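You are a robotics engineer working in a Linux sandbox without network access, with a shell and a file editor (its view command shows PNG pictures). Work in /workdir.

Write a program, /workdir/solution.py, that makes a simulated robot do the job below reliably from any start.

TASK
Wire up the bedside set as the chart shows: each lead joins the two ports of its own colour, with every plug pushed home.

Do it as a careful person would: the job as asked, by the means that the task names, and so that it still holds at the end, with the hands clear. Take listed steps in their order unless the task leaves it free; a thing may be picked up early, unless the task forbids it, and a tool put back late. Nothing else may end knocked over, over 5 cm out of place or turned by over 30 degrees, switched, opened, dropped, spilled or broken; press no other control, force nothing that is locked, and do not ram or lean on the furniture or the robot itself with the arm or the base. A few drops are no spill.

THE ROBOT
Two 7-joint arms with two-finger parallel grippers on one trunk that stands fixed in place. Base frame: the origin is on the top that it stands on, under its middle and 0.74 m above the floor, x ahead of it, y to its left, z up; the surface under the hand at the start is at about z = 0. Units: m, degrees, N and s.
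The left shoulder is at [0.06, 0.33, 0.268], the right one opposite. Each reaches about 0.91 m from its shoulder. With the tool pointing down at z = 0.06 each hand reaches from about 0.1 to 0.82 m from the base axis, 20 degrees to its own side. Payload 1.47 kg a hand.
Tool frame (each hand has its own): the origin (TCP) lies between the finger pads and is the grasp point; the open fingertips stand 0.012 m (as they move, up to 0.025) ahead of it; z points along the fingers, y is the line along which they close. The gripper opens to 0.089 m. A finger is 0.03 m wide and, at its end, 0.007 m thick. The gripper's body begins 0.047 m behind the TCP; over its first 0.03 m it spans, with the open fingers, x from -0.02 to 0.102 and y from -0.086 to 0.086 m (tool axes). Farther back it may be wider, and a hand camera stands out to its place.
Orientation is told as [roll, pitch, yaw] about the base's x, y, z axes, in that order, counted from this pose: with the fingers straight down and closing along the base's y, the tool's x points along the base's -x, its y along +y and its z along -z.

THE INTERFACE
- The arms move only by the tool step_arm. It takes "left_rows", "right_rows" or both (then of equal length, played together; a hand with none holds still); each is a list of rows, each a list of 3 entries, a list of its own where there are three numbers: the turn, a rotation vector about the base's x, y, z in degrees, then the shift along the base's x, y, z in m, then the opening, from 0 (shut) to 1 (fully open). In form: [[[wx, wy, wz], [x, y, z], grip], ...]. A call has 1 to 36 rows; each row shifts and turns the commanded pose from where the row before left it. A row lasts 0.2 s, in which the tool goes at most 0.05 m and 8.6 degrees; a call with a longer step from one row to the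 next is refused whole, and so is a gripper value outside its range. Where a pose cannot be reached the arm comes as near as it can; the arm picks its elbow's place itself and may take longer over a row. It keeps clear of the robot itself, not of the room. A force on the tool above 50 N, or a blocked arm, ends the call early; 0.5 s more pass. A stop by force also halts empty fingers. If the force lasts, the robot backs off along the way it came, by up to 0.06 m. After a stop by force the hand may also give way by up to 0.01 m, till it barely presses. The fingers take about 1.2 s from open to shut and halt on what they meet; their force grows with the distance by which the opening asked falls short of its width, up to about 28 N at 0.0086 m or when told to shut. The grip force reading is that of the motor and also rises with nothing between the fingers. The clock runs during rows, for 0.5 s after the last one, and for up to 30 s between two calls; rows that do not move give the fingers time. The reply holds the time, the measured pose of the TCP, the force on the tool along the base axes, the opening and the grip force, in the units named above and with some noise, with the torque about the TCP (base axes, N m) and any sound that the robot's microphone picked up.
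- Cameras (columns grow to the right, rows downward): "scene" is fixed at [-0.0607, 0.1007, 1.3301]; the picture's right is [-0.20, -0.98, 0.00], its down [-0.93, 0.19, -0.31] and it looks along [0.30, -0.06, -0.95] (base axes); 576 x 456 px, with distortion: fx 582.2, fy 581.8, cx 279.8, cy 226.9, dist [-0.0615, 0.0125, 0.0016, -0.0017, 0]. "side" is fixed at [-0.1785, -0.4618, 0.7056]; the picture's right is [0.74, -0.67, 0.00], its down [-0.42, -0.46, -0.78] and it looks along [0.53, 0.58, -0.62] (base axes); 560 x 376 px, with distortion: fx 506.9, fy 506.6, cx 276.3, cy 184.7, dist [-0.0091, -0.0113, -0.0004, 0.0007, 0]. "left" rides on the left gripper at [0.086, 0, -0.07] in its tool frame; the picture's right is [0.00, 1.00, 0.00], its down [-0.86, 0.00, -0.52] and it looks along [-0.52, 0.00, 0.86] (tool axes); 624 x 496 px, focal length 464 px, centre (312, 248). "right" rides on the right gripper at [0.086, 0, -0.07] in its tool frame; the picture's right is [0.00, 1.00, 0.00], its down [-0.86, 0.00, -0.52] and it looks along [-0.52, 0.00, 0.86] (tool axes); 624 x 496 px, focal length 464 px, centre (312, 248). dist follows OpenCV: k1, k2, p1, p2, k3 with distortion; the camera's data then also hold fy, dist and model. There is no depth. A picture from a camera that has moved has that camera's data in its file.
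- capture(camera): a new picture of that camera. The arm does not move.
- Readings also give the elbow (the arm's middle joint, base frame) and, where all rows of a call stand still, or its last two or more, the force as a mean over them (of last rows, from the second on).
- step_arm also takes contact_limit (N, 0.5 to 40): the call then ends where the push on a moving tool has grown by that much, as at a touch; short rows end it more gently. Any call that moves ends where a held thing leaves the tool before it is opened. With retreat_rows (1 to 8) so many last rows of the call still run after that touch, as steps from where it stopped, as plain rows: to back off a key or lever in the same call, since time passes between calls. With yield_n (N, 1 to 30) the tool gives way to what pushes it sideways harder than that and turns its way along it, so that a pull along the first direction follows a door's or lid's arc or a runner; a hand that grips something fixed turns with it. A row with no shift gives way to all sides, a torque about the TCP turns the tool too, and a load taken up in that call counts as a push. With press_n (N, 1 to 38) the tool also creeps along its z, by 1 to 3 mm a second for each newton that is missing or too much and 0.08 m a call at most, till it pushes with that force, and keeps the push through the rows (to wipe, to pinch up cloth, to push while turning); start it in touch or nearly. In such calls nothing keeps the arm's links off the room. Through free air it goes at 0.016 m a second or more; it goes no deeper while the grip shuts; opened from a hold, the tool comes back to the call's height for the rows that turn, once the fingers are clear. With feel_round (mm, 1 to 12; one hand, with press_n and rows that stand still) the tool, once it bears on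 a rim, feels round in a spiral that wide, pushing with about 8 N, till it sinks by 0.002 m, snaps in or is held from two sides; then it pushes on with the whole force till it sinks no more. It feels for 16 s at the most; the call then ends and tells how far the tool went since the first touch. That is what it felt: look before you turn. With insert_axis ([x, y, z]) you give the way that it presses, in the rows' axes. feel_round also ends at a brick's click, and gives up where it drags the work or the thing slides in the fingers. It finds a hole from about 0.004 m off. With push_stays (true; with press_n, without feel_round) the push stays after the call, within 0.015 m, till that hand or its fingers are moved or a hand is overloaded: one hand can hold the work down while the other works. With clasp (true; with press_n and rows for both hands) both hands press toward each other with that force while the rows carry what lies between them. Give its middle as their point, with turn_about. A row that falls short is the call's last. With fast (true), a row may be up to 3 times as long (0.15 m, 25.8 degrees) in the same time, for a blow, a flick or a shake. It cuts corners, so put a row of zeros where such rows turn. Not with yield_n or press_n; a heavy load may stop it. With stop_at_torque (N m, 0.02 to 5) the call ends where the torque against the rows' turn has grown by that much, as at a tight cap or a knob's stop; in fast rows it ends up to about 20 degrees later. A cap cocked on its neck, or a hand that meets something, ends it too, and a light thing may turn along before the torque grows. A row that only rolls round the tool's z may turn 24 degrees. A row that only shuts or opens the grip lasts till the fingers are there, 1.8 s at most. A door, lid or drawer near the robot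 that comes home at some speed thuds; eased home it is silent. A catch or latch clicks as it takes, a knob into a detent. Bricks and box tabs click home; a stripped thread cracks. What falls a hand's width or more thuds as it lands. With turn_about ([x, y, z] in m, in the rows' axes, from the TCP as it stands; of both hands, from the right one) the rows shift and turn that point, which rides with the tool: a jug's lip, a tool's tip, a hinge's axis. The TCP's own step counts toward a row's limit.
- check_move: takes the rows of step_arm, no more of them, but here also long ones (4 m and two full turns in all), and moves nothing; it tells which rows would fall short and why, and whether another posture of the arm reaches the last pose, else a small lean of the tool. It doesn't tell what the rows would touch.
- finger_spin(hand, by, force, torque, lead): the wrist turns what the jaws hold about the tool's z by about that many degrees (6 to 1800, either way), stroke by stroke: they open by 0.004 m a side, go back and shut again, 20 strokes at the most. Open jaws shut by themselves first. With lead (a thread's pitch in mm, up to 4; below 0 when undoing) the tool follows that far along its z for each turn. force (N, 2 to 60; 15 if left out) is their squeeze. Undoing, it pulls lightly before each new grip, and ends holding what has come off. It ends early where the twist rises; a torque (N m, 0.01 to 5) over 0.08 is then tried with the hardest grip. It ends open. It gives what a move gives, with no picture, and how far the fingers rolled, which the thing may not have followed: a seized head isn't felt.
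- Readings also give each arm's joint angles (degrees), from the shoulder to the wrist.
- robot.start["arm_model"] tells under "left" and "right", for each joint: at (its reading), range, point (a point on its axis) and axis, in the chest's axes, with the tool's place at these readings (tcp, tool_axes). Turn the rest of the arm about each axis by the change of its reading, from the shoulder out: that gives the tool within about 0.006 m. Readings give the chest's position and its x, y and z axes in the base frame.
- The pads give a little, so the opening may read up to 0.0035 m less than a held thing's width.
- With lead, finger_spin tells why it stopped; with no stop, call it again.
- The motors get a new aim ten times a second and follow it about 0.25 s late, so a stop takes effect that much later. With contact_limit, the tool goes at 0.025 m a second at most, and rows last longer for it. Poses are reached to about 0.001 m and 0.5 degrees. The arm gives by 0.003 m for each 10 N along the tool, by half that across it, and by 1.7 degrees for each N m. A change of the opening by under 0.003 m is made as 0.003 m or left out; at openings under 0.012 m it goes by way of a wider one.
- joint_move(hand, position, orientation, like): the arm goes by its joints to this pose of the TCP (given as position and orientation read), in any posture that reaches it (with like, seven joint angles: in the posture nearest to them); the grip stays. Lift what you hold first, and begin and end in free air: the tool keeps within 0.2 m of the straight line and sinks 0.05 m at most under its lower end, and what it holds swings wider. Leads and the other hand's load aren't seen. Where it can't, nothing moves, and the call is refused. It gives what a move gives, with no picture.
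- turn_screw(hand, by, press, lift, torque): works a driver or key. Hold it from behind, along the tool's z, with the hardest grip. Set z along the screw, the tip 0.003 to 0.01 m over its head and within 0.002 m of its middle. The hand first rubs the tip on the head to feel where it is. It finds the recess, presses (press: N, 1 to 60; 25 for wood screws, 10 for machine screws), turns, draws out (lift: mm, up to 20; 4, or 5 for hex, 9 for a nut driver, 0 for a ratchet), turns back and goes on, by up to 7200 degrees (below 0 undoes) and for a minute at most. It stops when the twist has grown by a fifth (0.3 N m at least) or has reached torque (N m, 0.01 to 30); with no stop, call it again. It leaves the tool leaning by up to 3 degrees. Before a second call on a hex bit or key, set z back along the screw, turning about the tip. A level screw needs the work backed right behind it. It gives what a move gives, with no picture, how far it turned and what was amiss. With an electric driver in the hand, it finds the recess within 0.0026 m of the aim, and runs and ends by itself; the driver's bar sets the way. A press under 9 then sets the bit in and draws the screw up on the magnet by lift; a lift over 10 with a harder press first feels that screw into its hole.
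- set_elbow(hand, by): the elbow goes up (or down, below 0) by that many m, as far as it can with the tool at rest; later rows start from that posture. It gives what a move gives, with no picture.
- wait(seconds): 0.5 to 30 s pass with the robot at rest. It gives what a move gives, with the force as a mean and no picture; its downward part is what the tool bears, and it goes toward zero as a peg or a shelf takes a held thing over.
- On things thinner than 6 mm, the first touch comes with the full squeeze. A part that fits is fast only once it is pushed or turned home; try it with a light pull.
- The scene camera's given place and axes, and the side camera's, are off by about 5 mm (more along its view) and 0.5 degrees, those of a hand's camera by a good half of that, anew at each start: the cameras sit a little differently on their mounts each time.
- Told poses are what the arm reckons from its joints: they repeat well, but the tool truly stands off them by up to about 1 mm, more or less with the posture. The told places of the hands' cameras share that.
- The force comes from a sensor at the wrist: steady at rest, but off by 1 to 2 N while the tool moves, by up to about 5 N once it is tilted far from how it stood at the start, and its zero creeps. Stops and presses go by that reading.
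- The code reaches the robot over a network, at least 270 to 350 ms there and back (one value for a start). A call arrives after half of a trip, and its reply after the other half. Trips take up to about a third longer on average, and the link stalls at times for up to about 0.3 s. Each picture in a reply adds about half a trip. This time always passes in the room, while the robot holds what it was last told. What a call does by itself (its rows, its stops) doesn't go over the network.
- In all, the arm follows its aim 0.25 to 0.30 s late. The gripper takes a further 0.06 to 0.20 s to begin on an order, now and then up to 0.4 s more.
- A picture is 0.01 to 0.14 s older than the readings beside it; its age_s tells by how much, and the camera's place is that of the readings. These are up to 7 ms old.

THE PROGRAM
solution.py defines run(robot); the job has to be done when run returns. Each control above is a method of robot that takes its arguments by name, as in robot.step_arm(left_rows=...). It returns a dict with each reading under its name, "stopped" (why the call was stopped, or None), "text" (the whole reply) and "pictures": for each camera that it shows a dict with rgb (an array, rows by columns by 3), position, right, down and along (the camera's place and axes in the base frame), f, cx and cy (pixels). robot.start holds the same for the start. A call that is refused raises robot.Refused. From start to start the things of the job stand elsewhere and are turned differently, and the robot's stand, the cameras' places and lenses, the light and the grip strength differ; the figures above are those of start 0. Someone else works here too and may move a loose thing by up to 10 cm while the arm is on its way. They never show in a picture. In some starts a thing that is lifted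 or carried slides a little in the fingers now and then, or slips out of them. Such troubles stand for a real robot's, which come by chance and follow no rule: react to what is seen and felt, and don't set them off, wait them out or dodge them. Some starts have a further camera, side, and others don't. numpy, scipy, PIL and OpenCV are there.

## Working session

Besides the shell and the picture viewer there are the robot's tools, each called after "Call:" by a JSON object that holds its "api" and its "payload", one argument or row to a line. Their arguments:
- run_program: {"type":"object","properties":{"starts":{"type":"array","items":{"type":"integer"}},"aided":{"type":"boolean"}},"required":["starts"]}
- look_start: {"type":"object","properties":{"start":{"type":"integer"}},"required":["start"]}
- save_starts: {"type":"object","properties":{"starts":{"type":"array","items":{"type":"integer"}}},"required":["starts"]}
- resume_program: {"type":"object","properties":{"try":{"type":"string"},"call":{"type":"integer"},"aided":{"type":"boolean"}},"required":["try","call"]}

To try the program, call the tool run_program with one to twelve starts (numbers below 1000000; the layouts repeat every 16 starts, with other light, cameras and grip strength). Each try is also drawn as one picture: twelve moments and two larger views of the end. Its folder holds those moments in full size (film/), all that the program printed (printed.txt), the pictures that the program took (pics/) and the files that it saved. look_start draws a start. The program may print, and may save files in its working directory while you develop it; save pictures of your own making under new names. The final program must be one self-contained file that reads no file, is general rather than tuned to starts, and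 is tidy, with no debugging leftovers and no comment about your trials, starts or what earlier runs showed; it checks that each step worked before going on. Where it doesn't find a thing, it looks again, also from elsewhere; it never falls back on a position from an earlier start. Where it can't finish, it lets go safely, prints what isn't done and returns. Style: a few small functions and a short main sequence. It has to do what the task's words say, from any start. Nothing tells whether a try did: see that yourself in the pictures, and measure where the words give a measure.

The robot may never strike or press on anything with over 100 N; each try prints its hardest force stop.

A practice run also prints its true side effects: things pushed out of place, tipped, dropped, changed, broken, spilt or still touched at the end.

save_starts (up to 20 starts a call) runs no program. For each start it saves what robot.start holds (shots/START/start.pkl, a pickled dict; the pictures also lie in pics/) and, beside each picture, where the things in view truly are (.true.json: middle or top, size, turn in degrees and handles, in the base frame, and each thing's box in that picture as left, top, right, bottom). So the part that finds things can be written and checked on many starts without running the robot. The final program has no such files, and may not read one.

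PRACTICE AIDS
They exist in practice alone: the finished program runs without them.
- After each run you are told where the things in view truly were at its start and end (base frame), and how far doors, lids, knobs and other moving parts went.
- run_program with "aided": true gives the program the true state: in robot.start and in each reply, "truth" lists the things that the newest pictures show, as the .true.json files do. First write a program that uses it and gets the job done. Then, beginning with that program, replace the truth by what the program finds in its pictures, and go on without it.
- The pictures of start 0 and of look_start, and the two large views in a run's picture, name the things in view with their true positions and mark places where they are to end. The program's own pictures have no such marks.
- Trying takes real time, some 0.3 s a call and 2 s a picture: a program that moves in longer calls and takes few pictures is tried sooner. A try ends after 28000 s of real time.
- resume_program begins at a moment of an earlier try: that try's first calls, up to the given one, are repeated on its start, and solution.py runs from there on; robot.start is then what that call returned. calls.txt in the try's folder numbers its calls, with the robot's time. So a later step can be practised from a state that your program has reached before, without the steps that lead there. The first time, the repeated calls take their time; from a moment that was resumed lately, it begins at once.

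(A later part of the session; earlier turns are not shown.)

Call:
{"api": "run_program", "payload": {
  "starts": [17,18,20,22,23,24,26,27,29,30,31,32],
  "aided": true
}}

```text
start 17: the program ran to its end; ended at 319 s after 227 calls; force stops 0; side effects: none; picture: runs/010_start17/film.png
truly, at the start (base frame, m): blue lead middle [0.215, 0.133, 0.002]; blue plug middle [0.302, 0.307, 0.007], turned -96.0 degrees; blue plug middle [0.348, -0.01, 0.007], turned -82.0 degrees; yellow lead middle [0.287, 0.162, 0.003]; yellow plug middle [0.382, 0.176, 0.007], turned -130.0 degrees; yellow plug middle [0.317, 0.071, 0.007], turned -114.0 degrees; green lead middle [0.247, -0.224, 0.004]; green plug middle [0.279, -0.138, 0.006], turned -66.0 degrees; green plug middle [0.338, -0.226, 0.006], turned -44.0 degrees; red lead middle [0.29, -0.243, 0.002]; red plug middle [0.413, -0.145, 0.006], turned -101.0 degrees; red plug middle [0.373, -0.377, 0.006], turned -86.0 degrees; cordless handset middle [0.503, 0.362, 0.078], turned -90.0 degrees; wiring chart middle [0.679, -0.052, 0.15], turned -81.0 degrees
truly, at the end (base frame, m): blue lead middle [0.299, 0.133, 0.014]; blue plug middle [0.415, 0.295, 0.036], turned -90.0 degrees; blue plug middle [0.416, -0.01, 0.036], turned -90.0 degrees; yellow lead middle [0.34, 0.101, 0.026]; yellow plug middle [0.415, 0.16, 0.036], turned -90.0 degrees; yellow plug middle [0.416, 0.04, 0.036], turned -90.0 degrees; green lead middle [0.34, -0.168, 0.029]; green plug middle [0.416, -0.11, 0.036], turned -90.0 degrees; green plug middle [0.416, -0.225, 0.036], turned -90.0 degrees; red lead middle [0.3, -0.19, 0.009]; red plug middle [0.408, -0.144, 0.006], turned -115.0 degrees; red plug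 middle [0.414, -0.28, 0.036], turned -90.0 degrees; cordless handset middle [0.503, 0.362, 0.078], turned -90.0 degrees; wiring chart middle [0.679, -0.052, 0.15], turned -81.0 degrees
### too near red [ 0.4032 -0.1431  0.    ]
yellow True [0.415, 0.161, 0.036] 0.4049 [0.3, -6.2, -0.5] stopped in row 10 (left hand):
red True [0.414, -0.28, 0.036] 0.4073 [-0.4, -5.7, -0.1] stopped in row 10 (right hand)
blue True [0.416, -0.01, 0.036] 0.4042 [0.2, -6.5, -0.8] stopped in row 10 (left hand):
green True [0.416, -0.225, 0.036] 0.4075 [0.1, -5.9, 0.3] stopped in row 10 (right hand)
yellow True [0.416, 0.04, 0.036] 0.405 [0.2, -6.6, -0.7] stopped in row 10 (left hand):
blue True [0.415, 0.295, 0.036] 0.4049 [0.3, -5.9, -0.1] stopped in row 10 (left hand):
green True [0.416, -0.11, 0.036] 0.4056 [-0.7, -6.4, 0.5] stopped in row 10 (right hand)

start 18: the program ran to its end; ended at 259 s after 187 calls; force stops 0; side effects: none; picture: runs/010_start18/film.png
truly, at the start (base frame, m): blue lead middle [0.261, 0.136, 0.002]; blue plug middle [0.374, 0.294, 0.007], turned -104.0 degrees; blue plug middle [0.372, -0.026, 0.007], turned -90.0 degrees; yellow lead middle [0.268, 0.137, 0.003]; yellow plug middle [0.357, 0.172, 0.007], turned -117.0 degrees; yellow plug middle [0.318, 0.055, 0.007], turned -101.0 degrees; green lead middle [0.305, -0.207, 0.003]; green plug middle [0.346, -0.122, 0.006], turned -73.0 degrees; green plug middle [0.397, -0.23, 0.006], turned -57.0 degrees; red lead middle [0.353, -0.277, 0.003]; red plug middle [0.463, -0.163, 0.006], turned -93.0 degrees; red plug middle [0.452, -0.399, 0.006], turned -79.0 degrees; cordless handset middle [0.503, 0.362, 0.078], turned -90.0 degrees; wiring chart middle [0.664, -0.01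, 0.15], turned -102.0 degrees
truly, at the end (base frame, m): blue lead middle [0.298, 0.135, 0.013]; blue plug middle [0.415, 0.295, 0.036], turned -90.0 degrees; blue plug middle [0.416, -0.01, 0.036], turned -90.0 degrees; yellow lead middle [0.34, 0.1, 0.026]; yellow plug middle [0.415, 0.16, 0.036], turned -90.0 degrees; yellow plug middle [0.415, 0.04, 0.036], turned -90.0 degrees; green lead middle [0.335, -0.176, 0.014]; green plug middle [0.416, -0.11, 0.036], turned -90.0 degrees; green plug middle [0.396, -0.231, 0.006], turned -70.0 degrees; red lead middle [0.354, -0.274, 0.004]; red plug middle [0.463, -0.163, 0.006], turned -93.0 degrees; red plug middle [0.452, -0.399, 0.006], turned -79.0 degrees; cordless handset middle [0.503, 0.362, 0.078], turned -90.0 degrees; wiring chart middle [0.664, -0.01, 0.15], turned -102.0 degrees
### too near red [ 0.453  -0.1625  0.    ]
### too near red [ 0.4422 -0.4009  0.    ]
### too near green [ 0.3869 -0.2365  0.    ]
blue True [0.415, 0.295, 0.036] 0.4063 [-0.2, -5.2, 0.1] stopped in row 10 (left hand):
blue True [0.416, -0.01, 0.036] 0.4056 [0.8, -7.9, -0.6] stopped in row 10 (left hand):
yellow True [0.415, 0.16, 0.036] 0.4049 [0.3, -6.2, -0.7] stopped in row 10 (left hand):
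green True [0.416, -0.11, 0.036] 0.406 [-0.6, -6.0, 0.2] stopped in row 10 (right hand)
yellow True [0.416, 0.04, 0.036] 0.4044 [0.6, -6.6, -0.7] stopped in row 10 (left hand):

start 20: the program ran to its end; ended at 346 s after 237 calls; force stops 0; side effects: none; picture: runs/010_start20/film.png
truly, at the start (base frame, m): blue lead middle [0.278, 0.169, 0.002]; blue plug middle [0.398, 0.322, 0.007], turned -107.0 degrees; blue plug middle [0.381, 0.003, 0.007], turned -93.0 degrees; yellow lead middle [0.306, 0.106, 0.003]; yellow plug middle [0.386, 0.158, 0.007], turned -105.0 degrees; yellow plug middle [0.371, 0.035, 0.007], turned -89.0 degrees; green lead middle [0.254, -0.182, 0.003]; green plug middle [0.332, -0.13, 0.006], turned -103.0 degrees; green plug middle [0.322, -0.248, 0.006], turned -88.0 degrees; red lead middle [0.272, -0.176, 0.004]; red plug middle [0.402, -0.097, 0.006], turned -108.0 degrees; red plug middle [0.342, -0.324, 0.006], turned -100.0 degrees; wiring chart middle [0.649, 0.142, 0.15], turned -93.0 degrees; cordless handset middle [0.503, 0.362, 0.078], turned -90.0 degrees
truly, at the end (base frame, m): blue lead middle [0.298, 0.136, 0.014]; blue plug middle [0.415, 0.295, 0.036], turned -90.0 degrees; blue plug middle [0.415, -0.01, 0.036], turned -90.0 degrees; yellow lead middle [0.34, 0.101, 0.027]; yellow plug middle [0.415, 0.16, 0.036], turned -90.0 degrees; yellow plug middle [0.415, 0.04, 0.036], turned -90.0 degrees; green lead middle [0.34, -0.168, 0.03]; green plug middle [0.416, -0.11, 0.036], turned -90.0 degrees; green plug middle [0.416, -0.225, 0.036], turned -90.0 degrees; red lead middle [0.331, -0.155, 0.025]; red plug middle [0.414, -0.06, 0.036], turned -90.0 degrees; red plug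 middle [0.412, -0.28, 0.037], turned -90.0 degrees; cordless handset middle [0.503, 0.362, 0.078], turned -90.0 degrees; wiring chart middle [0.649, 0.142, 0.15], turned -93.0 degrees
red True [0.414, -0.06, 0.036] 0.4052 [-0.6, -5.9, 0.3] stopped in row 10 (right hand)
blue True [0.415, 0.295, 0.036] 0.4053 [0.2, -6.2, -0.5] stopped in row 10 (left hand):
yellow True [0.415, 0.16, 0.037] 0.4042 [0.4, -6.5, -0.4] stopped in row 10 (left hand):
blue True [0.415, -0.01, 0.036] 0.4054 [0.7, -6.7, -0.7] stopped in row 10 (left hand):
yellow True [0.416, 0.04, 0.036] 0.4047 [0.8, -6.8, -0.5] stopped in row 10 (left hand):
green True [0.416, -0.11, 0.036] 0.4038 [-0.4, -6.3, 0.4] stopped in row 10 (right hand)
red True [0.414, -0.28, 0.036] 0.4053 [-0.1, -5.5, 0.3] stopped in row 10 (right hand)
green True [0.416, -0.225, 0.036] 0.4058 [0.0, -6.1, 0.4] stopped in row 10 (right hand)

start 22: the program ran to its end; ended at 309 s after 220 calls; force stops 0; side effects: none; picture: runs/010_start22/film.png
truly, at the start (base frame, m): blue lead middle [0.205, 0.139, 0.002]; blue plug middle [0.32, 0.295, 0.007], turned -105.0 degrees; blue plug middle [0.313, -0.024, 0.007], turned -91.0 degrees; yellow lead middle [0.306, 0.06, 0.003]; yellow plug middle [0.344, 0.148, 0.007], turned -72.0 degrees; yellow plug middle [0.399, 0.037, 0.007], turned -56.0 degrees; green lead middle [0.243, -0.206, 0.005]; green plug middle [0.289, -0.126, 0.007], turned -78.0 degrees; green plug middle [0.333, -0.232, 0.006], turned -59.0 degrees; red lead middle [0.262, -0.227, 0.002]; red plug middle [0.372, -0.115, 0.006], turned -94.0 degrees; red plug middle [0.364, -0.35, 0.006], turned -83.0 degrees; wiring chart middle [0.707, -0.057, 0.15], turned -93.0 degrees;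 cordless handset middle [0.503, 0.362, 0.078], turned -90.0 degrees
truly, at the end (base frame, m): blue lead middle [0.298, 0.136, 0.014]; blue plug middle [0.415, 0.295, 0.036], turned -90.0 degrees; blue plug middle [0.416, -0.01, 0.036], turned -90.0 degrees; yellow lead middle [0.335, 0.097, 0.014]; yellow plug middle [0.415, 0.16, 0.036], turned -90.0 degrees; yellow plug middle [0.399, 0.039, 0.007], turned -76.0 degrees; green lead middle [0.34, -0.169, 0.027]; green plug middle [0.416, -0.11, 0.036], turned -90.0 degrees; green plug middle [0.416, -0.225, 0.036], turned -90.0 degrees; red lead middle [0.304, -0.166, 0.015]; red plug middle [0.414, -0.06, 0.036], turned -90.0 degrees; red plug middle [0.409, -0.281, 0.036], turned -88.0 degrees; cordless handset middle [0.503, 0.362, 0.078], turned -90.0 degrees; wiring chart middle [0.707, -0.057, 0.15], turned -93.0 degrees
### too near yellow [0.3895 0.0306 0.    ]
red True [0.414, -0.06, 0.036] 0.4056 [-0.6, -6.1, 0.5] stopped in row 10 (right hand)
red False [0.41, -0.28, 0.038] 0.4006 [1.8, -6.2, 0.1] stopped in row 10 (right hand)
yellow True [0.415, 0.16, 0.036] 0.4041 [0.4, -6.6, -0.6] stopped in row 10 (left hand):
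green True [0.416, -0.225, 0.036] 0.4061 [-0.3, -6.1, 0.1] stopped in row 10 (right hand)
blue True [0.415, 0.295, 0.036] 0.4058 [0.6, -6.5, -0.2] stopped in row 10 (left hand):
blue True [0.416, -0.01, 0.036] 0.4047 [0.8, -7.4, -0.5] stopped in row 10 (left hand):
green True [0.416, -0.11, 0.036] 0.4033 [-0.8, -6.5, 0.6] stopped in row 10 (right hand)

start 23: the program ran to its end; ended at 340 s after 240 calls; force stops 0; side effects: none; picture: runs/010_start23/film.png
truly, at the start (base frame, m): blue lead middle [0.146, 0.062, 0.002]; blue plug middle [0.201, 0.248, 0.007], turned -86.0 degrees; blue plug middle [0.302, -0.056, 0.007], turned -72.0 degrees; yellow lead middle [0.233, 0.102, 0.003]; yellow plug middle [0.319, 0.144, 0.007], turned -112.0 degrees; yellow plug middle [0.289, 0.024, 0.007], turned -96.0 degrees; green lead middle [0.209, -0.247, 0.005]; green plug middle [0.24, -0.16, 0.007], turned -67.0 degrees; green plug middle [0.305, -0.259, 0.006], turned -53.0 degrees; red lead middle [0.211, -0.23, 0.004]; red plug middle [0.307, -0.1, 0.006], turned -81.0 degrees; red plug middle [0.321, -0.335, 0.006], turned -65.0 degrees; wiring chart middle [0.641, 0.014, 0.15], turned -82.0 degrees; cordless handset middle [0.453, 0.312, 0.078], turned -90.0 degrees
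truly, at the end (base frame, m): blue lead middle [0.18, 0.068, 0.008]; blue plug middle [0.201, 0.248, 0.007], turned -86.0 degrees; blue plug middle [0.366, -0.06, 0.036], turned -90.0 degrees; yellow lead middle [0.29, 0.05, 0.026]; yellow plug middle [0.365, 0.11, 0.036], turned -90.0 degrees; yellow plug middle [0.366, -0.01, 0.036], turned -90.0 degrees; green lead middle [0.29, -0.219, 0.025]; green plug middle [0.366, -0.16, 0.036], turned -90.0 degrees; green plug middle [0.366, -0.275, 0.036], turned -90.0 degrees; red lead middle [0.271, -0.188, 0.018]; red plug middle [0.364, -0.11, 0.036], turned -90.0 degrees; red plug middle [0.364, -0.33, 0.036], turned -90.0 degrees; cordless handset middle [0.453, 0.312, 0.078], turned -90.0 degrees; wiring chart middle [0.641, 0.014, 0.15], turned -82.0 degrees
red True [0.364, -0.33, 0.036] 0.3553 [-0.2, -5.7, 0.2] stopped in row 10 (right hand)
yellow True [0.365, 0.111, 0.036] 0.3556 [0.5, -6.5, -0.9] stopped in row 10 (left hand):
red True [0.364, -0.11, 0.036] 0.3554 [-0.5, -6.1, 0.5] stopped in row 10 (right hand)
blue True [0.366, -0.06, 0.036] 0.3551 [0.6, -6.6, -0.9] stopped in row 10 (left hand):
yellow True [0.366, -0.01, 0.036] 0.3537 [0.6, -6.7, -0.5] stopped in row 10 (left hand):
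green True [0.366, -0.275, 0.036] 0.3556 [-0.2, -6.0, 0.2] stopped in row 10 (right hand)
green True [0.366, -0.16, 0.036] 0.3545 [-0.5, -6.2, 0.4] stopped in row 10 (right hand)
### EMPTY blue

start 24: the program ran to its end; ended at 337 s after 240 calls; force stops 0; side effects: none; picture: runs/010_start24/film.png
truly, at the start (base frame, m): blue lead middle [0.201, 0.151, 0.002]; blue plug middle [0.328, 0.298, 0.007], turned -110.0 degrees; blue plug middle [0.296, -0.02, 0.007], turned -96.0 degrees; yellow lead middle [0.234, 0.065, 0.003]; yellow plug middle [0.28, 0.149, 0.007], turned -77.0 degrees; yellow plug middle [0.324, 0.033, 0.007], turned -61.0 degrees; green lead middle [0.319, -0.142, 0.003]; green plug middle [0.403, -0.1, 0.006], turned -111.0 degrees; green plug middle [0.377, -0.216, 0.006], turned -94.0 degrees; red lead middle [0.215, -0.193, 0.002]; red plug middle [0.325, -0.08, 0.006], turned -93.0 degrees; red plug middle [0.313, -0.316, 0.006], turned -79.0 degrees; wiring chart middle [0.644, -0.091, 0.15], turned -84.0 degrees; cordless handset middle [0.503, 0.362, 0.078], turned -90.0 degrees
truly, at the end (base frame, m): blue lead middle [0.298, 0.135, 0.014]; blue plug middle [0.415, 0.295, 0.036], turned -90.0 degrees; blue plug middle [0.415, -0.01, 0.036], turned -90.0 degrees; yellow lead middle [0.34, 0.101, 0.027]; yellow plug middle [0.415, 0.16, 0.036], turned -90.0 degrees; yellow plug middle [0.415, 0.04, 0.036], turned -90.0 degrees; green lead middle [0.34, -0.167, 0.03]; green plug middle [0.416, -0.11, 0.036], turned -90.0 degrees; green plug middle [0.416, -0.225, 0.036], turned -90.0 degrees; red lead middle [0.306, -0.161, 0.016]; red plug middle [0.414, -0.06, 0.036], turned -90.0 degrees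; red plug middle [0.414, -0.28, 0.036], turned -90.0 degrees; cordless handset middle [0.503, 0.362, 0.078], turned -90.0 degrees; wiring chart middle [0.644, -0.091, 0.15], turned -84.0 degrees
green True [0.416, -0.11, 0.036] 0.4048 [-0.9, -6.4, 0.5] stopped in row 10 (right hand)
green True [0.416, -0.225, 0.036] 0.4053 [-0.4, -5.6, 0.3] stopped in row 10 (right hand)
blue True [0.415, 0.295, 0.036] 0.4057 [0.0, -5.8, -0.5] stopped in row 10 (left hand):
red True [0.414, -0.06, 0.036] 0.4044 [-0.6, -6.0, 0.9] stopped in row 10 (right hand)
yellow True [0.415, 0.04, 0.036] 0.4037 [0.9, -6.6, -1.0] stopped in row 10 (left hand):
red True [0.414, -0.28, 0.036] 0.405 [-0.5, -5.6, 0.2] stopped in row 10 (right hand)
blue True [0.416, -0.01, 0.037] 0.4048 [0.8, -7.0, -0.5] stopped in row 10 (left hand):
yellow True [0.415, 0.16, 0.036] 0.4042 [0.5, -6.4, -0.5] stopped in row 10 (left hand):

start 26: the program ran to its end; ended at 326 s after 222 calls; force stops 0; side effects: none; picture: runs/010_start26/film.png
truly, at the start (base frame, m): blue lead middle [0.211, 0.273, 0.002]; blue plug middle [0.347, 0.412, 0.007], turned -113.0 degrees; blue plug middle [0.295, 0.097, 0.007], turned -99.0 degrees; yellow lead middle [0.311, 0.273, 0.003]; yellow plug middle [0.404, 0.291, 0.007], turned -127.0 degrees; yellow plug middle [0.345, 0.183, 0.007], turned -111.0 degrees; green lead middle [0.243, -0.119, 0.003]; green plug middle [0.269, -0.028, 0.006], turned -63.0 degrees; green plug middle [0.337, -0.126, 0.006], turned -47.0 degrees; red lead middle [0.215, -0.113, 0.002]; red plug middle [0.282, 0.03, 0.006], turned -74.0 degrees; red plug middle [0.348, -0.196, 0.006], turned -60.0 degrees; wiring chart middle [0.634, 0.109, 0.15], turned -95.0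 degrees; cordless handset middle [0.503, 0.462, 0.078], turned -90.0 degrees
truly, at the end (base frame, m): blue lead middle [0.275, 0.25, 0.008]; blue plug middle [0.348, 0.416, 0.007], turned -105.0 degrees; blue plug middle [0.415, 0.09, 0.036], turned -90.0 degrees; yellow lead middle [0.335, 0.208, 0.014]; yellow plug middle [0.397, 0.281, 0.007], turned -90.0 degrees; yellow plug middle [0.415, 0.14, 0.036], turned -90.0 degrees; green lead middle [0.34, -0.072, 0.029]; green plug middle [0.416, -0.01, 0.036], turned -90.0 degrees; green plug middle [0.416, -0.125, 0.036], turned -90.0 degrees; red lead middle [0.354, -0.057, 0.038]; red plug middle [0.414, 0.04, 0.037], turned -89.0 degrees; red plug middle [0.414, -0.18, 0.036], turned -90.0 degrees; cordless handset middle [0.503, 0.462, 0.078], turned -90.0 degrees; wiring chart middle [0.634, 0.109, 0.15], turned -95.0 degrees
### too near yellow [0.3948 0.2979 0.    ]
red True [0.414, -0.18, 0.036] 0.4067 [-0.5, -6.0, 0.4] stopped in row 10 (right hand)
### EMPTY blue
yellow True [0.416, 0.14, 0.036] 0.4057 [0.5, -6.8, -0.4] stopped in row 10 (left hand):
green True [0.416, -0.125, 0.036] 0.4083 [-0.3, -4.5, 0.7] stopped in row 10 (right hand)
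blue True [0.416, 0.09, 0.036] 0.404 [0.6, -8.5, -0.5] stopped in row 10 (left hand):
red True [0.414, 0.04, 0.036] 0.4086 [-0.1, -5.8, 0.6] stopped in row 10 (right hand)
green True [0.416, -0.01, 0.035] 0.408 [-0.4, -5.7, 0.8] stopped in row 10 (right hand)

start 27: the program ran to its end; ended at 371 s after 220 calls; force stops 0; side effects: none; picture: runs/010_start27/film.png
truly, at the start (base frame, m): blue lead middle [0.187, 0.239, 0.003]; blue plug middle [0.296, 0.402, 0.007], turned -103.0 degrees; blue plug middle [0.299, 0.07, 0.008], turned -96.0 degrees; yellow lead middle [0.264, 0.253, 0.003]; yellow plug middle [0.346, 0.303, 0.007], turned -107.0 degrees; yellow plug middle [0.327, 0.181, 0.007], turned -91.0 degrees; green lead middle [0.251, -0.06, 0.004]; green plug middle [0.337, -0.022, 0.006], turned -113.0 degrees; green plug middle [0.306, -0.136, 0.006], turned -97.0 degrees; red lead middle [0.286, -0.021, 0.002]; red plug middle [0.373, 0.111, 0.006], turned -82.0 degrees; red plug middle [0.406, -0.122, 0.006], turned -68.0 degrees; cordless handset middle [0.503, 0.462, 0.078], turned -90.0 degrees; wiring chart middle [0.624, 0.205, 0.15], turned -97.0 degrees
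truly, at the end (base frame, m): blue lead middle [0.299, 0.233, 0.014]; blue plug middle [0.415, 0.395, 0.036], turned -90.0 degrees; blue plug middle [0.415, 0.09, 0.036], turned -90.0 degrees; yellow lead middle [0.34, 0.201, 0.026]; yellow plug middle [0.415, 0.26, 0.036], turned -90.0 degrees; yellow plug middle [0.415, 0.14, 0.036], turned -90.0 degrees; green lead middle [0.335, -0.069, 0.017]; green plug middle [0.416, -0.01, 0.036], turned -90.0 degrees; green plug middle [0.401, -0.111, 0.006], turned -67.0 degrees; red lead middle [0.299, -0.043, 0.008]; red plug middle [0.414, 0.04, 0.036], turned -91.0 degrees; red plug middle [0.404, -0.123, 0.006], turned -65.0 degrees; wiring chart middle [0.624, 0.205, 0.15], turned -97.0 degrees; cordless handset middle [0.503, 0.462, 0.078], turned -90.0 degrees
### too near red [ 0.3967 -0.1257  0.    ]
red True [0.414, 0.04, 0.036] 0.4085 [-0.4, -6.2, 0.2] stopped in row 10 (right hand)
yellow True [0.415, 0.26, 0.036] 0.4057 [0.3, -6.0, -0.3] stopped in row 10 (left hand):
yellow True [0.416, 0.14, 0.036] 0.4036 [0.6, -6.3, -0.4] stopped in row 10 (left hand):
green True [0.416, -0.01, 0.036] 0.4078 [-1.0, -5.9, 0.2] stopped in row 10 (right hand)
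blue True [0.416, 0.09, 0.036] 0.4052 [1.2, -9.1, -0.7] stopped in row 10 (left hand):
green False [0.401, -0.111, 0.006] 0.4106 [-0.4, -7.5, 0.2] None
blue True [0.415, 0.395, 0.036] 0.4051 [0.5, -6.9, 0.0] stopped in row 10 (left hand):

start 29: the program ran to its end; ended at 350 s after 243 calls; force stops 0; side effects: none; picture: runs/010_start29/film.png
truly, at the start (base frame, m): blue lead middle [0.137, 0.125, 0.002]; blue plug middle [0.296, 0.236, 0.007], turned -124.0 degrees; blue plug middle [0.185, -0.064, 0.007], turned -110.0 degrees; yellow lead middle [0.291, 0.114, 0.003]; yellow plug middle [0.387, 0.121, 0.007], turned -134.0 degrees; yellow plug middle [0.314, 0.021, 0.007], turned -118.0 degrees; green lead middle [0.269, -0.182, 0.003]; green plug middle [0.325, -0.106, 0.006], turned -84.0 degrees; green plug middle [0.354, -0.221, 0.006], turned -68.0 degrees; red lead middle [0.225, -0.174, 0.002]; red plug middle [0.263, -0.055, 0.006], turned -78.0 degrees; red plug middle [0.313, -0.285, 0.006], turned -64.0 degrees; wiring chart middle [0.629, 0.052, 0.15], turned -98.0 degrees; cordless handset middle [0.503, 0.362, 0.078], turned -90.0 degrees
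truly, at the end (base frame, m): blue lead middle [0.298, 0.136, 0.014]; blue plug middle [0.415, 0.295, 0.036], turned -90.0 degrees; blue plug middle [0.416, -0.01, 0.036], turned -90.0 degrees; yellow lead middle [0.34, 0.1, 0.025]; yellow plug middle [0.415, 0.16, 0.035], turned -90.0 degrees; yellow plug middle [0.416, 0.04, 0.036], turned -90.0 degrees; green lead middle [0.34, -0.169, 0.026]; green plug middle [0.416, -0.11, 0.036], turned -90.0 degrees; green plug middle [0.416, -0.225, 0.036], turned -90.0 degrees; red lead middle [0.344, -0.162, 0.017]; red plug middle [0.414, -0.06, 0.036], turned -90.0 degrees; red plug middle [0.414, -0.28, 0.036], turned -90.0 degrees; cordless handset middle [0.503, 0.362, 0.078], turned -90.0 degrees; wiring chart middle [0.629, 0.052, 0.15], turned -98.0 degrees
yellow True [0.415, 0.16, 0.035] 0.4108 [-0.2, -4.5, -0.4] stopped in row 10 (left hand):
green True [0.416, -0.225, 0.036] 0.4091 [1.2, -4.6, 0.6] stopped in row 10 (right hand)
green True [0.416, -0.11, 0.036] 0.4049 [-0.9, -6.4, 0.7] stopped in row 10 (right hand)
yellow True [0.416, 0.04, 0.036] 0.4042 [0.4, -6.7, -0.9] stopped in row 10 (left hand):
red True [0.414, -0.28, 0.035] 0.4074 [-0.1, -4.9, 0.3] stopped in row 10 (right hand)
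blue True [0.415, 0.295, 0.036] 0.4053 [0.2, -5.7, -0.3] stopped in row 10 (left hand):
red True [0.414, -0.06, 0.036] 0.407 [-0.2, -5.7, 0.6] stopped in row 10 (right hand)
blue True [0.416, -0.01, 0.036] 0.4055 [0.4, -6.7, -0.6] stopped in row 10 (left hand):

start 30: the program ran to its end; ended at 331 s after 238 calls; force stops 0; side effects: none; picture: runs/010_start30/film.png
truly, at the start (base frame, m): blue lead middle [0.166, 0.129, 0.002]; blue plug middle [0.269, 0.294, 0.007], turned -101.0 degrees; blue plug middle [0.285, -0.026, 0.007], turned -87.0 degrees; yellow lead middle [0.316, 0.076, 0.003]; yellow plug middle [0.401, 0.121, 0.007], turned -110.0 degrees; yellow plug middle [0.375, 0.0, 0.007], turned -94.0 degrees; green lead middle [0.276, -0.156, 0.003]; green plug middle [0.365, -0.123, 0.006], turned -117.0 degrees; green plug middle [0.327, -0.236, 0.006], turned -100.0 degrees; red lead middle [0.247, -0.177, 0.002]; red plug middle [0.352, -0.059, 0.006], turned -90.0 degrees; red plug middle [0.352, -0.295, 0.006], turned -76.0 degrees; cordless handset middle [0.503, 0.362, 0.078], turned -90.0 degrees; wiring chart middle [0.606, -0.05, 0.15], turned -89.0 degrees
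truly, at the end (base frame, m): blue lead middle [0.238, 0.128, 0.008]; blue plug middle [0.269, 0.294, 0.007], turned -101.0 degrees; blue plug middle [0.416, -0.01, 0.036], turned -90.0 degrees; yellow lead middle [0.34, 0.101, 0.027]; yellow plug middle [0.415, 0.16, 0.036], turned -90.0 degrees; yellow plug middle [0.415, 0.04, 0.036], turned -90.0 degrees; green lead middle [0.34, -0.168, 0.026]; green plug middle [0.416, -0.11, 0.036], turned -90.0 degrees; green plug middle [0.416, -0.225, 0.035], turned -90.0 degrees; red lead middle [0.306, -0.162, 0.015]; red plug middle [0.414, -0.06, 0.036], turned -90.0 degrees; red plug middle [0.414, -0.28, 0.036], turned -90.0 degrees; wiring chart middle [0.606, -0.05, 0.15], turned -89.0 degrees; cordless handset middle [0.503, 0.362, 0.078], turned -90.0 degrees
yellow True [0.415, 0.16, 0.036] 0.4052 [0.7, -6.7, -0.5] stopped in row 10 (left hand):
yellow True [0.416, 0.04, 0.036] 0.404 [0.7, -6.6, -0.5] stopped in row 10 (left hand):
green True [0.416, -0.11, 0.036] 0.4056 [-0.5, -6.1, 0.1] stopped in row 10 (right hand)
red True [0.414, -0.06, 0.036] 0.4046 [-0.9, -6.3, 0.4] stopped in row 10 (right hand)
red True [0.414, -0.28, 0.036] 0.4053 [-0.3, -5.8, 0.3] stopped in row 10 (right hand)
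green True [0.416, -0.225, 0.035] 0.411 [0.0, -5.7, 0.3] stopped in row 10 (right hand)
blue True [0.416, -0.01, 0.036] 0.4049 [0.9, -6.8, -0.4] stopped in row 10 (left hand):
### EMPTY blue

start 31: the program ran to its end; ended at 313 s after 225 calls; force stops 0; side effects: none; picture: runs/010_start31/film.png
truly, at the start (base frame, m): blue lead middle [0.188, 0.158, 0.002]; blue plug middle [0.341, 0.278, 0.007], turned -121.0 degrees; blue plug middle [0.247, -0.028, 0.007], turned -107.0 degrees; yellow lead middle [0.286, 0.135, 0.003]; yellow plug middle [0.369, 0.183, 0.007], turned -108.0 degrees; yellow plug middle [0.347, 0.061, 0.007], turned -92.0 degrees; green lead middle [0.296, -0.197, 0.004]; green plug middle [0.352, -0.139, 0.006], turned -93.0 degrees; green plug middle [0.38, -0.21, 0.006], turned -52.0 degrees; red lead middle [0.305, -0.267, 0.002]; red plug middle [0.404, -0.142, 0.006], turned -82.0 degrees; red plug middle [0.417, -0.378, 0.006], turned -74.0 degrees; wiring chart middle [0.671, 0.023, 0.15], turned -91.0 degrees; cordless handset middle [0.503, 0.362, 0.078], turned -90.0 degrees
truly, at the end (base frame, m): blue lead middle [0.298, 0.136, 0.014]; blue plug middle [0.415, 0.295, 0.036], turned -90.0 degrees; blue plug middle [0.416, -0.01, 0.036], turned -90.0 degrees; yellow lead middle [0.34, 0.101, 0.027]; yellow plug middle [0.415, 0.16, 0.036], turned -90.0 degrees; yellow plug middle [0.415, 0.04, 0.036], turned -90.0 degrees; green lead middle [0.341, -0.17, 0.022]; green plug middle [0.416, -0.11, 0.036], turned -90.0 degrees; green plug middle [0.416, -0.225, 0.036], turned -90.0 degrees; red lead middle [0.33, -0.194, 0.013]; red plug middle [0.414, -0.06, 0.036], turned -90.0 degrees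; red plug middle [0.414, -0.371, 0.006], turned -110.0 degrees; cordless handset middle [0.503, 0.362, 0.078], turned -90.0 degrees; wiring chart middle [0.671, 0.023, 0.15], turned -91.0 degrees
### too near red [ 0.4074 -0.3808  0.    ]
red True [0.414, -0.06, 0.036] 0.4043 [-1.5, -6.3, 0.4] stopped in row 10 (right hand)
green True [0.416, -0.225, 0.036] 0.405 [-1.1, -5.7, -0.4] stopped in row 10 (right hand)
yellow True [0.415, 0.16, 0.036] 0.4036 [0.8, -7.0, -0.1] stopped in row 10 (left hand):
yellow True [0.415, 0.041, 0.037] 0.4042 [0.1, -5.8, -1.0] stopped in row 10 (left hand):
blue True [0.415, 0.295, 0.036] 0.4051 [0.3, -5.2, -0.4] stopped in row 10 (left hand):
green True [0.416, -0.11, 0.036] 0.4047 [-0.8, -5.5, 0.7] stopped in row 10 (right hand)
blue True [0.416, -0.01, 0.036] 0.4045 [0.4, -6.9, -0.7] stopped in row 10 (left hand):

start 32: the program ran to its end; ended at 335 s after 235 calls; force stops 0; side effects: none; picture: runs/010_start32/film.png
truly, at the start (base frame, m): blue lead middle [0.189, 0.124, 0.002]; blue plug middle [0.268, 0.302, 0.007], turned -93.0 degrees; blue plug middle [0.33, -0.013, 0.007], turned -79.0 degrees; yellow lead middle [0.264, 0.165, 0.003]; yellow plug middle [0.351, 0.205, 0.007], turned -113.0 degrees; yellow plug middle [0.318, 0.086, 0.007], turned -97.0 degrees; green lead middle [0.309, -0.179, 0.003]; green plug middle [0.396, -0.143, 0.006], turned -115.0 degrees; green plug middle [0.363, -0.257, 0.006], turned -99.0 degrees; red lead middle [0.285, -0.194, 0.002]; red plug middle [0.381, -0.069, 0.006], turned -86.0 degrees; red plug middle [0.399, -0.304, 0.006], turned -72.0 degrees; wiring chart middle [0.699, 0.022, 0.15], turned -99.0 degrees; cordless handset middle [0.503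, 0.362, 0.078], turned -90.0 degrees
truly, at the end (base frame, m): blue lead middle [0.237, 0.127, 0.008]; blue plug middle [0.268, 0.302, 0.007], turned -93.0 degrees; blue plug middle [0.416, -0.01, 0.036], turned -90.0 degrees; yellow lead middle [0.34, 0.1, 0.026]; yellow plug middle [0.416, 0.16, 0.036], turned -90.0 degrees; yellow plug middle [0.416, 0.04, 0.036], turned -90.0 degrees; green lead middle [0.335, -0.174, 0.016]; green plug middle [0.416, -0.11, 0.036], turned -90.0 degrees; green plug middle [0.402, -0.239, 0.006], turned -86.0 degrees; red lead middle [0.306, -0.164, 0.014]; red plug middle [0.414, -0.06, 0.036], turned -90.0 degrees; red plug middle [0.414, -0.28, 0.035], turned -91.0 degrees; cordless handset middle [0.503, 0.362, 0.078], turned -90.0 degrees
red True [0.414, -0.28, 0.036] 0.4082 [-0.2, -5.0, -0.1] stopped in row 10 (right hand)
green True [0.416, -0.11, 0.036] 0.4099 [-0.1, -5.2, 0.7] stopped in row 10 (right hand)
red True [0.414, -0.06, 0.036] 0.4065 [-0.1, -5.8, 0.7] stopped in row 10 (right hand)
green False [0.402, -0.239, 0.006] 0.3985 [0.1, -8.1, 0.0] stopped in row 6 (right hand):
yellow True [0.416, 0.16, 0.036] 0.4066 [0.4, -6.4, -0.5] stopped in row 10 (left hand):
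yellow True [0.416, 0.04, 0.036] 0.405 [0.7, -6.5, -0.7] stopped in row 10 (left hand):
blue True [0.416, -0.01, 0.036] 0.4045 [0.6, -6.9, -0.8] stopped in row 10 (left hand):
### EMPTY blue
```

```bash
cd /workdir && cat > tr.py <<'E'
import sys,re
for l in sys.stdin:
    l=l.rstrip().replace("; the commanded pose now lies on the row's line, as far along as the tool got",'').replace('; the commanded pose is now the measured one','').replace('the force on the tool changed by as much as was asked','TOUCH').replace('stopped in row','row')
    l=re.sub(r' +',' ',l); l=re.sub(r'\((left|right) hand\)','',l)
    print(l[:int(sys.argv[1]) if len(sys.argv)>1 else 230])
E
python3 - <<'E'
import re,glob,numpy as np
for f in sorted(glob.glob('/workdir/runs/010*/trace.txt')):
    g=None
    for n,l in enumerate(open(f)):
        if l.startswith('###'):
            m=re.match(r'### (\w+) (\w+) \[(.*?)\] (\[.*?\]) (\S+) (\S+)',l)
            if not m: print(f[-17:-10],n,l.strip()); continue
            v=np.array([float(x) for x in m[3].split()])
            if m[1]=='gripped': g=v
            elif m[1]!='in' and np.abs(v-g).max()>2.0: print(f[-17:-10],n,m[1],m[2],g,v,m[5],m[6])
        elif 'pop' in l or 'thud' in l or 'left the' in l or 'leaves' in l: print(f[-17:-10],n,l[:60],l[-120:].strip())
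E
```

```text
start17 57 carried red [-6.5 -0.9 21.1] [-5.6  0.  23.4] -89.0 90
start23 178 lifted blue [  4.5   2.2 109.5] [  6.4   1.5 160.2] -86.0 90
start23 181 carried blue [  4.5   2.2 109.5] [108.8   1.8 145.2] -86.0 90
start23 183 front blue [  4.5   2.2 109.5] [150.2   2.2 118.4] -86.0 90
start26 53 t=109.4 left lift at [0.3325 0.4159 0.0739] [0.0, -8.4, -4.7 s so far: 1', 'stopped in row 3 (left hand): the held thing left the tool; the commanded pose is now the measured one']
start26 54 lifted blue [-6.4  0.5 33.2] [-5.5  1.4 68.4] -107.0 90
start26 57 carried blue [-6.4  0.5 33.2] [-0.  20.5 67.1] -107.0 90
start26 59 front blue [-6.4  0.5 33.2] [44.  20.1 55.5] -107.0 90
start30 139 t=245.6 right feel at [ 0.411  -0.2236  0.0663] [0.0, -5.7,  ard: snap', 'stopped in row 10 (right hand): the held thing left the tool; the commanded pose is now the measured one']
start30 176 lifted blue [-2.2 -0.3 55.7] [ -1.2   0.5 106. ] -101.0 90
start30 179 carried blue [-2.2 -0.3 55.7] [82.8 -1.6 94.2] -101.0 90
start30 181 front blue [-2.2 -0.3 55.7] [124.3  -1.5  67.4] -101.0 90
start32 94 t=173.4 right feel at [ 0.3985 -0.224   0.0608] [0.1, -8.1,  2, 0.0026]', 'stopped in row 6 (right hand): the held thing left the tool; the commanded pose is now the measured one']
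start32 173 lifted blue [-2.8 -1.3 53. ] [ -2.5  -1.5 103. ] -93.0 90
start32 176 carried blue [-2.8 -1.3 53. ] [83.4  6.2 90.4] -93.0 90
start32 178 front blue [-2.8 -1.3 53. ] [125.    6.1  63.8] -93.0 90
```

```bash
cd /workdir && p(){ echo "== $1"; sed -n "$2" runs/010_start$1/trace.txt | python3 tr.py 250; }; p 26 49,54p; p 30 129,141p; p 30 172,174p; p 32 84,96p; p 32 169,171p; grep -n "### in red" runs/010_start22/trace.txt runs/010_start20/trace.txt; grep -n "### in green" runs/010_start27/trace.txt
```

```text
== 26
t=101.5 left elbow at [0.3368 0.4165 0.1301] [0.1, -8.0, -4.6] F [0.5, -0.1, -0.3] w 0.0259 0.1 elb 0.448 j7 -172.5 ['hardest press of base, trunk or arm so far: 61 N', 'stops so far: 1']
t=103.3 left low at [0.3363 0.4166 0.0594] [0.1, -8.0, -4.8] F [-0.5, -0.2, 0.1] w 0.0259 0.1 elb 0.459 j7 -165.7 ['hardest press of base, trunk or arm so far: 61 N', 'stops so far: 1']
t=106.1 left down at [0.3369 0.4165 0.0352] [0.0, -8.4, -4.7] F [-0.1, -0.6, -0.5] w 0.0259 0.3 elb 0.452 j7 -163.5 ['hardest press of base, trunk or arm so far: 61 N', 'stops so far: 1', "row 7 : TOUCH"]
t=107.6 left grip at [0.3379 0.4164 0.0389] [0.0, -8.3, -4.8] F [-2.3, -2.4, 12.1] w 0.0 20.6 elb 0.453 j7 -163.8 ['hardest press of base, trunk or arm so far: 61 N', 'stops so far: 1']
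### gripped blue [-6.4 0.5 33.2] [0.349, 0.416, 0.007] -106.0 90
t=109.4 left lift at [0.3325 0.4159 0.0739] [0.0, -8.4, -4.7] F [-0.4, -0.2, -0.4] w 0.0 21.8 elb 0.462 j7 -166.6 ['hardest press of base, trunk or arm so far: 61 N', 'stops so far: 1', 'row 3 : the held thing left the tool']
== 30
t=229.8 right down at [ 0.3173 -0.2364 0.0307] [-0.1, -8.0, -14.2] F [-0.2, 0.0, 2.5] w 0.0224 0.1 elb -0.342 j7 -124.8 ["row 7 : TOUCH"]
t=231.3 right grip at [ 0.3164 -0.2364 0.031 ] [0.0, -8.1, -14.2] F [0.6, -0.1, 1.2] w 0.0115 27.1 elb -0.343 j7 -124.6 []
### gripped green [-7.5 -0.9 26.3] [0.327, -0.24, 0.006] -105.0 90
t=233.4 right lift at [ 0.3117 -0.2366 0.0802] [0.0, -8.0, -14.3] F [0.1, 0.1, 0.2] w 0.0115 26.4 elb -0.387 j7 -129.3 []
### lifted green [-8.2 -0.5 26.6] [0.323, -0.24, 0.055] -105.0 90
t=234.9 right back at [ 0.3118 -0.2365 0.0801] [0.0, -8.0, -14.2] F [0.1, 0.1, 0.1] w 0.0115 26.6 elb -0.387 j7 -129.2 []
t=236.9 right carry at [ 0.3382 -0.226 0.0808] [0.1, -8.0, 0.1] F [-0.2, -0.4, 0.3] w 0.0115 26.8 elb -0.38 j7 -144.5 []
### carried green [-7.1 0.9 27.1] [0.349, -0.225, 0.055] -90.0 90
t=238.9 right front at [ 0.3815 -0.2251 0.0602] [0.1, -8.1, 0.1] F [0.0, -0.2, -0.2] w 0.0115 27.3 elb -0.343 j7 -149.2 []
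### front green [-7.8 0. 26.6] [0.393, -0.225, 0.035] -90.0 90
t=241.4 right touch at [ 0.3914 -0.2255 0.0598] [0.1, -8.1, 0.1] F [-0.2, -0.1, 0.1] w 0.0115 26.4 elb -0.338 j7 -150.9 ["row 5 : TOUCH"]
t=245.6 right feel at [ 0.411 -0.2236 0.0663] [0.0, -5.7, 0.3] F [-1.1, 0.0, 0.9] w 0.0 20.1 elb -0.329 j7 -156.8 ['the right tool went since the first touch: [0.0161, 0.0014, 0.0064]', 'heard: snap', 'row 10 : the held thing left the tool']
### in green [-1.9 -1.4 31.6] [0.416, -0.225, 0.035] -90.0 92
== 30
t=304.4 left low at [0.2582 0.2954 0.0713] [0.0, -8.0, -11.2] F [0.0, -0.2, 0.3] w 0.0255 0.0 elb 0.583 j7 -135.4 []
t=306.3 left down at [0.2598 0.296 0.062 ] [0.2, -7.4, -11.2] F [0.2, -0.3, 0.2] w 0.0255 0.0 elb 0.581 j7 -135.9 []
t=308.0 left grip at [0.2599 0.296 0.062 ] [0.1, -7.4, -11.2] F [0.1, 0.0, 0.2] w 0.0 21.2 elb 0.581 j7 -135.9 []
== 32
t=159.4 right down at [ 0.3508 -0.2565 0.0296] [-0.2, -7.7, -11.1] F [-0.1, 0.2, 2.2] w 0.022 0.1 elb -0.336 j7 -136.3 ["row 7 : TOUCH"]
t=161.1 right grip at [ 0.35 -0.2571 0.0294] [-0.2, -7.7, -11.1] F [0.0, 0.7, 2.7] w 0.0115 28.2 elb -0.337 j7 -136.3 []
### gripped green [-9.1 -0.4 24.8] [0.362, -0.26, 0.006] -102.0 90
t=163.2 right lift at [ 0.3444 -0.2572 0.0789] [-0.1, -7.9, -11.1] F [0.4, 0.4, -0.5] w 0.0115 27.9 elb -0.371 j7 -139.1 []
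### lifted green [-9.5 -0.3 25.4] [0.357, -0.26, 0.055] -102.0 90
t=164.8 right back at [ 0.3373 -0.2565 0.0788] [-0.1, -7.9, -11.1] F [0.2, 0.2, -0.2] w 0.0115 27.9 elb -0.374 j7 -138.5 []
t=166.9 right carry at [ 0.3375 -0.2255 0.0789] [0.1, -8.0, 0.0] F [0.2, 0.3, -0.3] w 0.0115 27.4 elb -0.375 j7 -145.2 []
### carried green [-10. 0.5 25.5] [0.351, -0.225, 0.055] -90.0 90
t=168.9 right front at [ 0.382 -0.2255 0.0586] [0.0, -8.0, 0.0] F [0.3, 0.3, -0.6] w 0.0115 27.5 elb -0.34 j7 -149.9 []
### front green [-9.6 -0.5 25.2] [0.395, -0.226, 0.035] -90.0 90
t=171.5 right touch at [ 0.3902 -0.225 0.0587] [0.1, -8.1, 0.0] F [-0.1, -0.1, -0.3] w 0.0115 27.7 elb -0.336 j7 -151.0 ["row 5 : TOUCH"]
t=173.4 right feel at [ 0.3985 -0.224 0.0608] [0.1, -8.1, 0.0] F [0.1, 0.2, 0.0] w 0.0 21.8 elb -0.333 j7 -152.2 ['the right tool went since the first touch: [0.0055, 0.0012, 0.0026]', 'row 6 : the held thing left the tool']
### in green [ 4.3 -15.1 54.7] [0.402, -0.239, 0.006] -86.0 90
== 32
t=307.8 left low at [0.2593 0.3032 0.0595] [0.1, -6.8, -3.1] F [-0.4, 0.2, 0.2] w 0.0263 0.1 elb 0.579 j7 -128.9 []
t=309.4 left down at [0.259 0.3034 0.0593] [0.4, -6.8, -3.1] F [-0.4, 0.2, 0.0] w 0.0263 0.0 elb 0.58 j7 -128.5 []
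t=311.0 left grip at [0.259 0.3034 0.0593] [0.4, -6.8, -3.1] F [-0.3, 0.2, 0.0] w 0.0 22.8 elb 0.58 j7 -128.5 []
runs/010_start22/trace.txt:39:### in red [-6.1  0.2 21.9] [0.414, -0.06, 0.036] -89.0 91
runs/010_start22/trace.txt:60:### in red [-6.9  0.4 23.1] [0.41, -0.28, 0.038] -87.0 83
runs/010_start20/trace.txt:32:### in red [-6.6  0.2 21.9] [0.414, -0.06, 0.036] -89.0 90
runs/010_start20/trace.txt:161:### in red [-6.7 -0.1 21.2] [0.414, -0.28, 0.036] -90.0 90
102:### in green [-5.9 -0.9 22.2] [0.416, -0.01, 0.036] -90.0 91
144:### in green [16.  16.8 48.2] [0.401, -0.111, 0.006] -67.0 90
```

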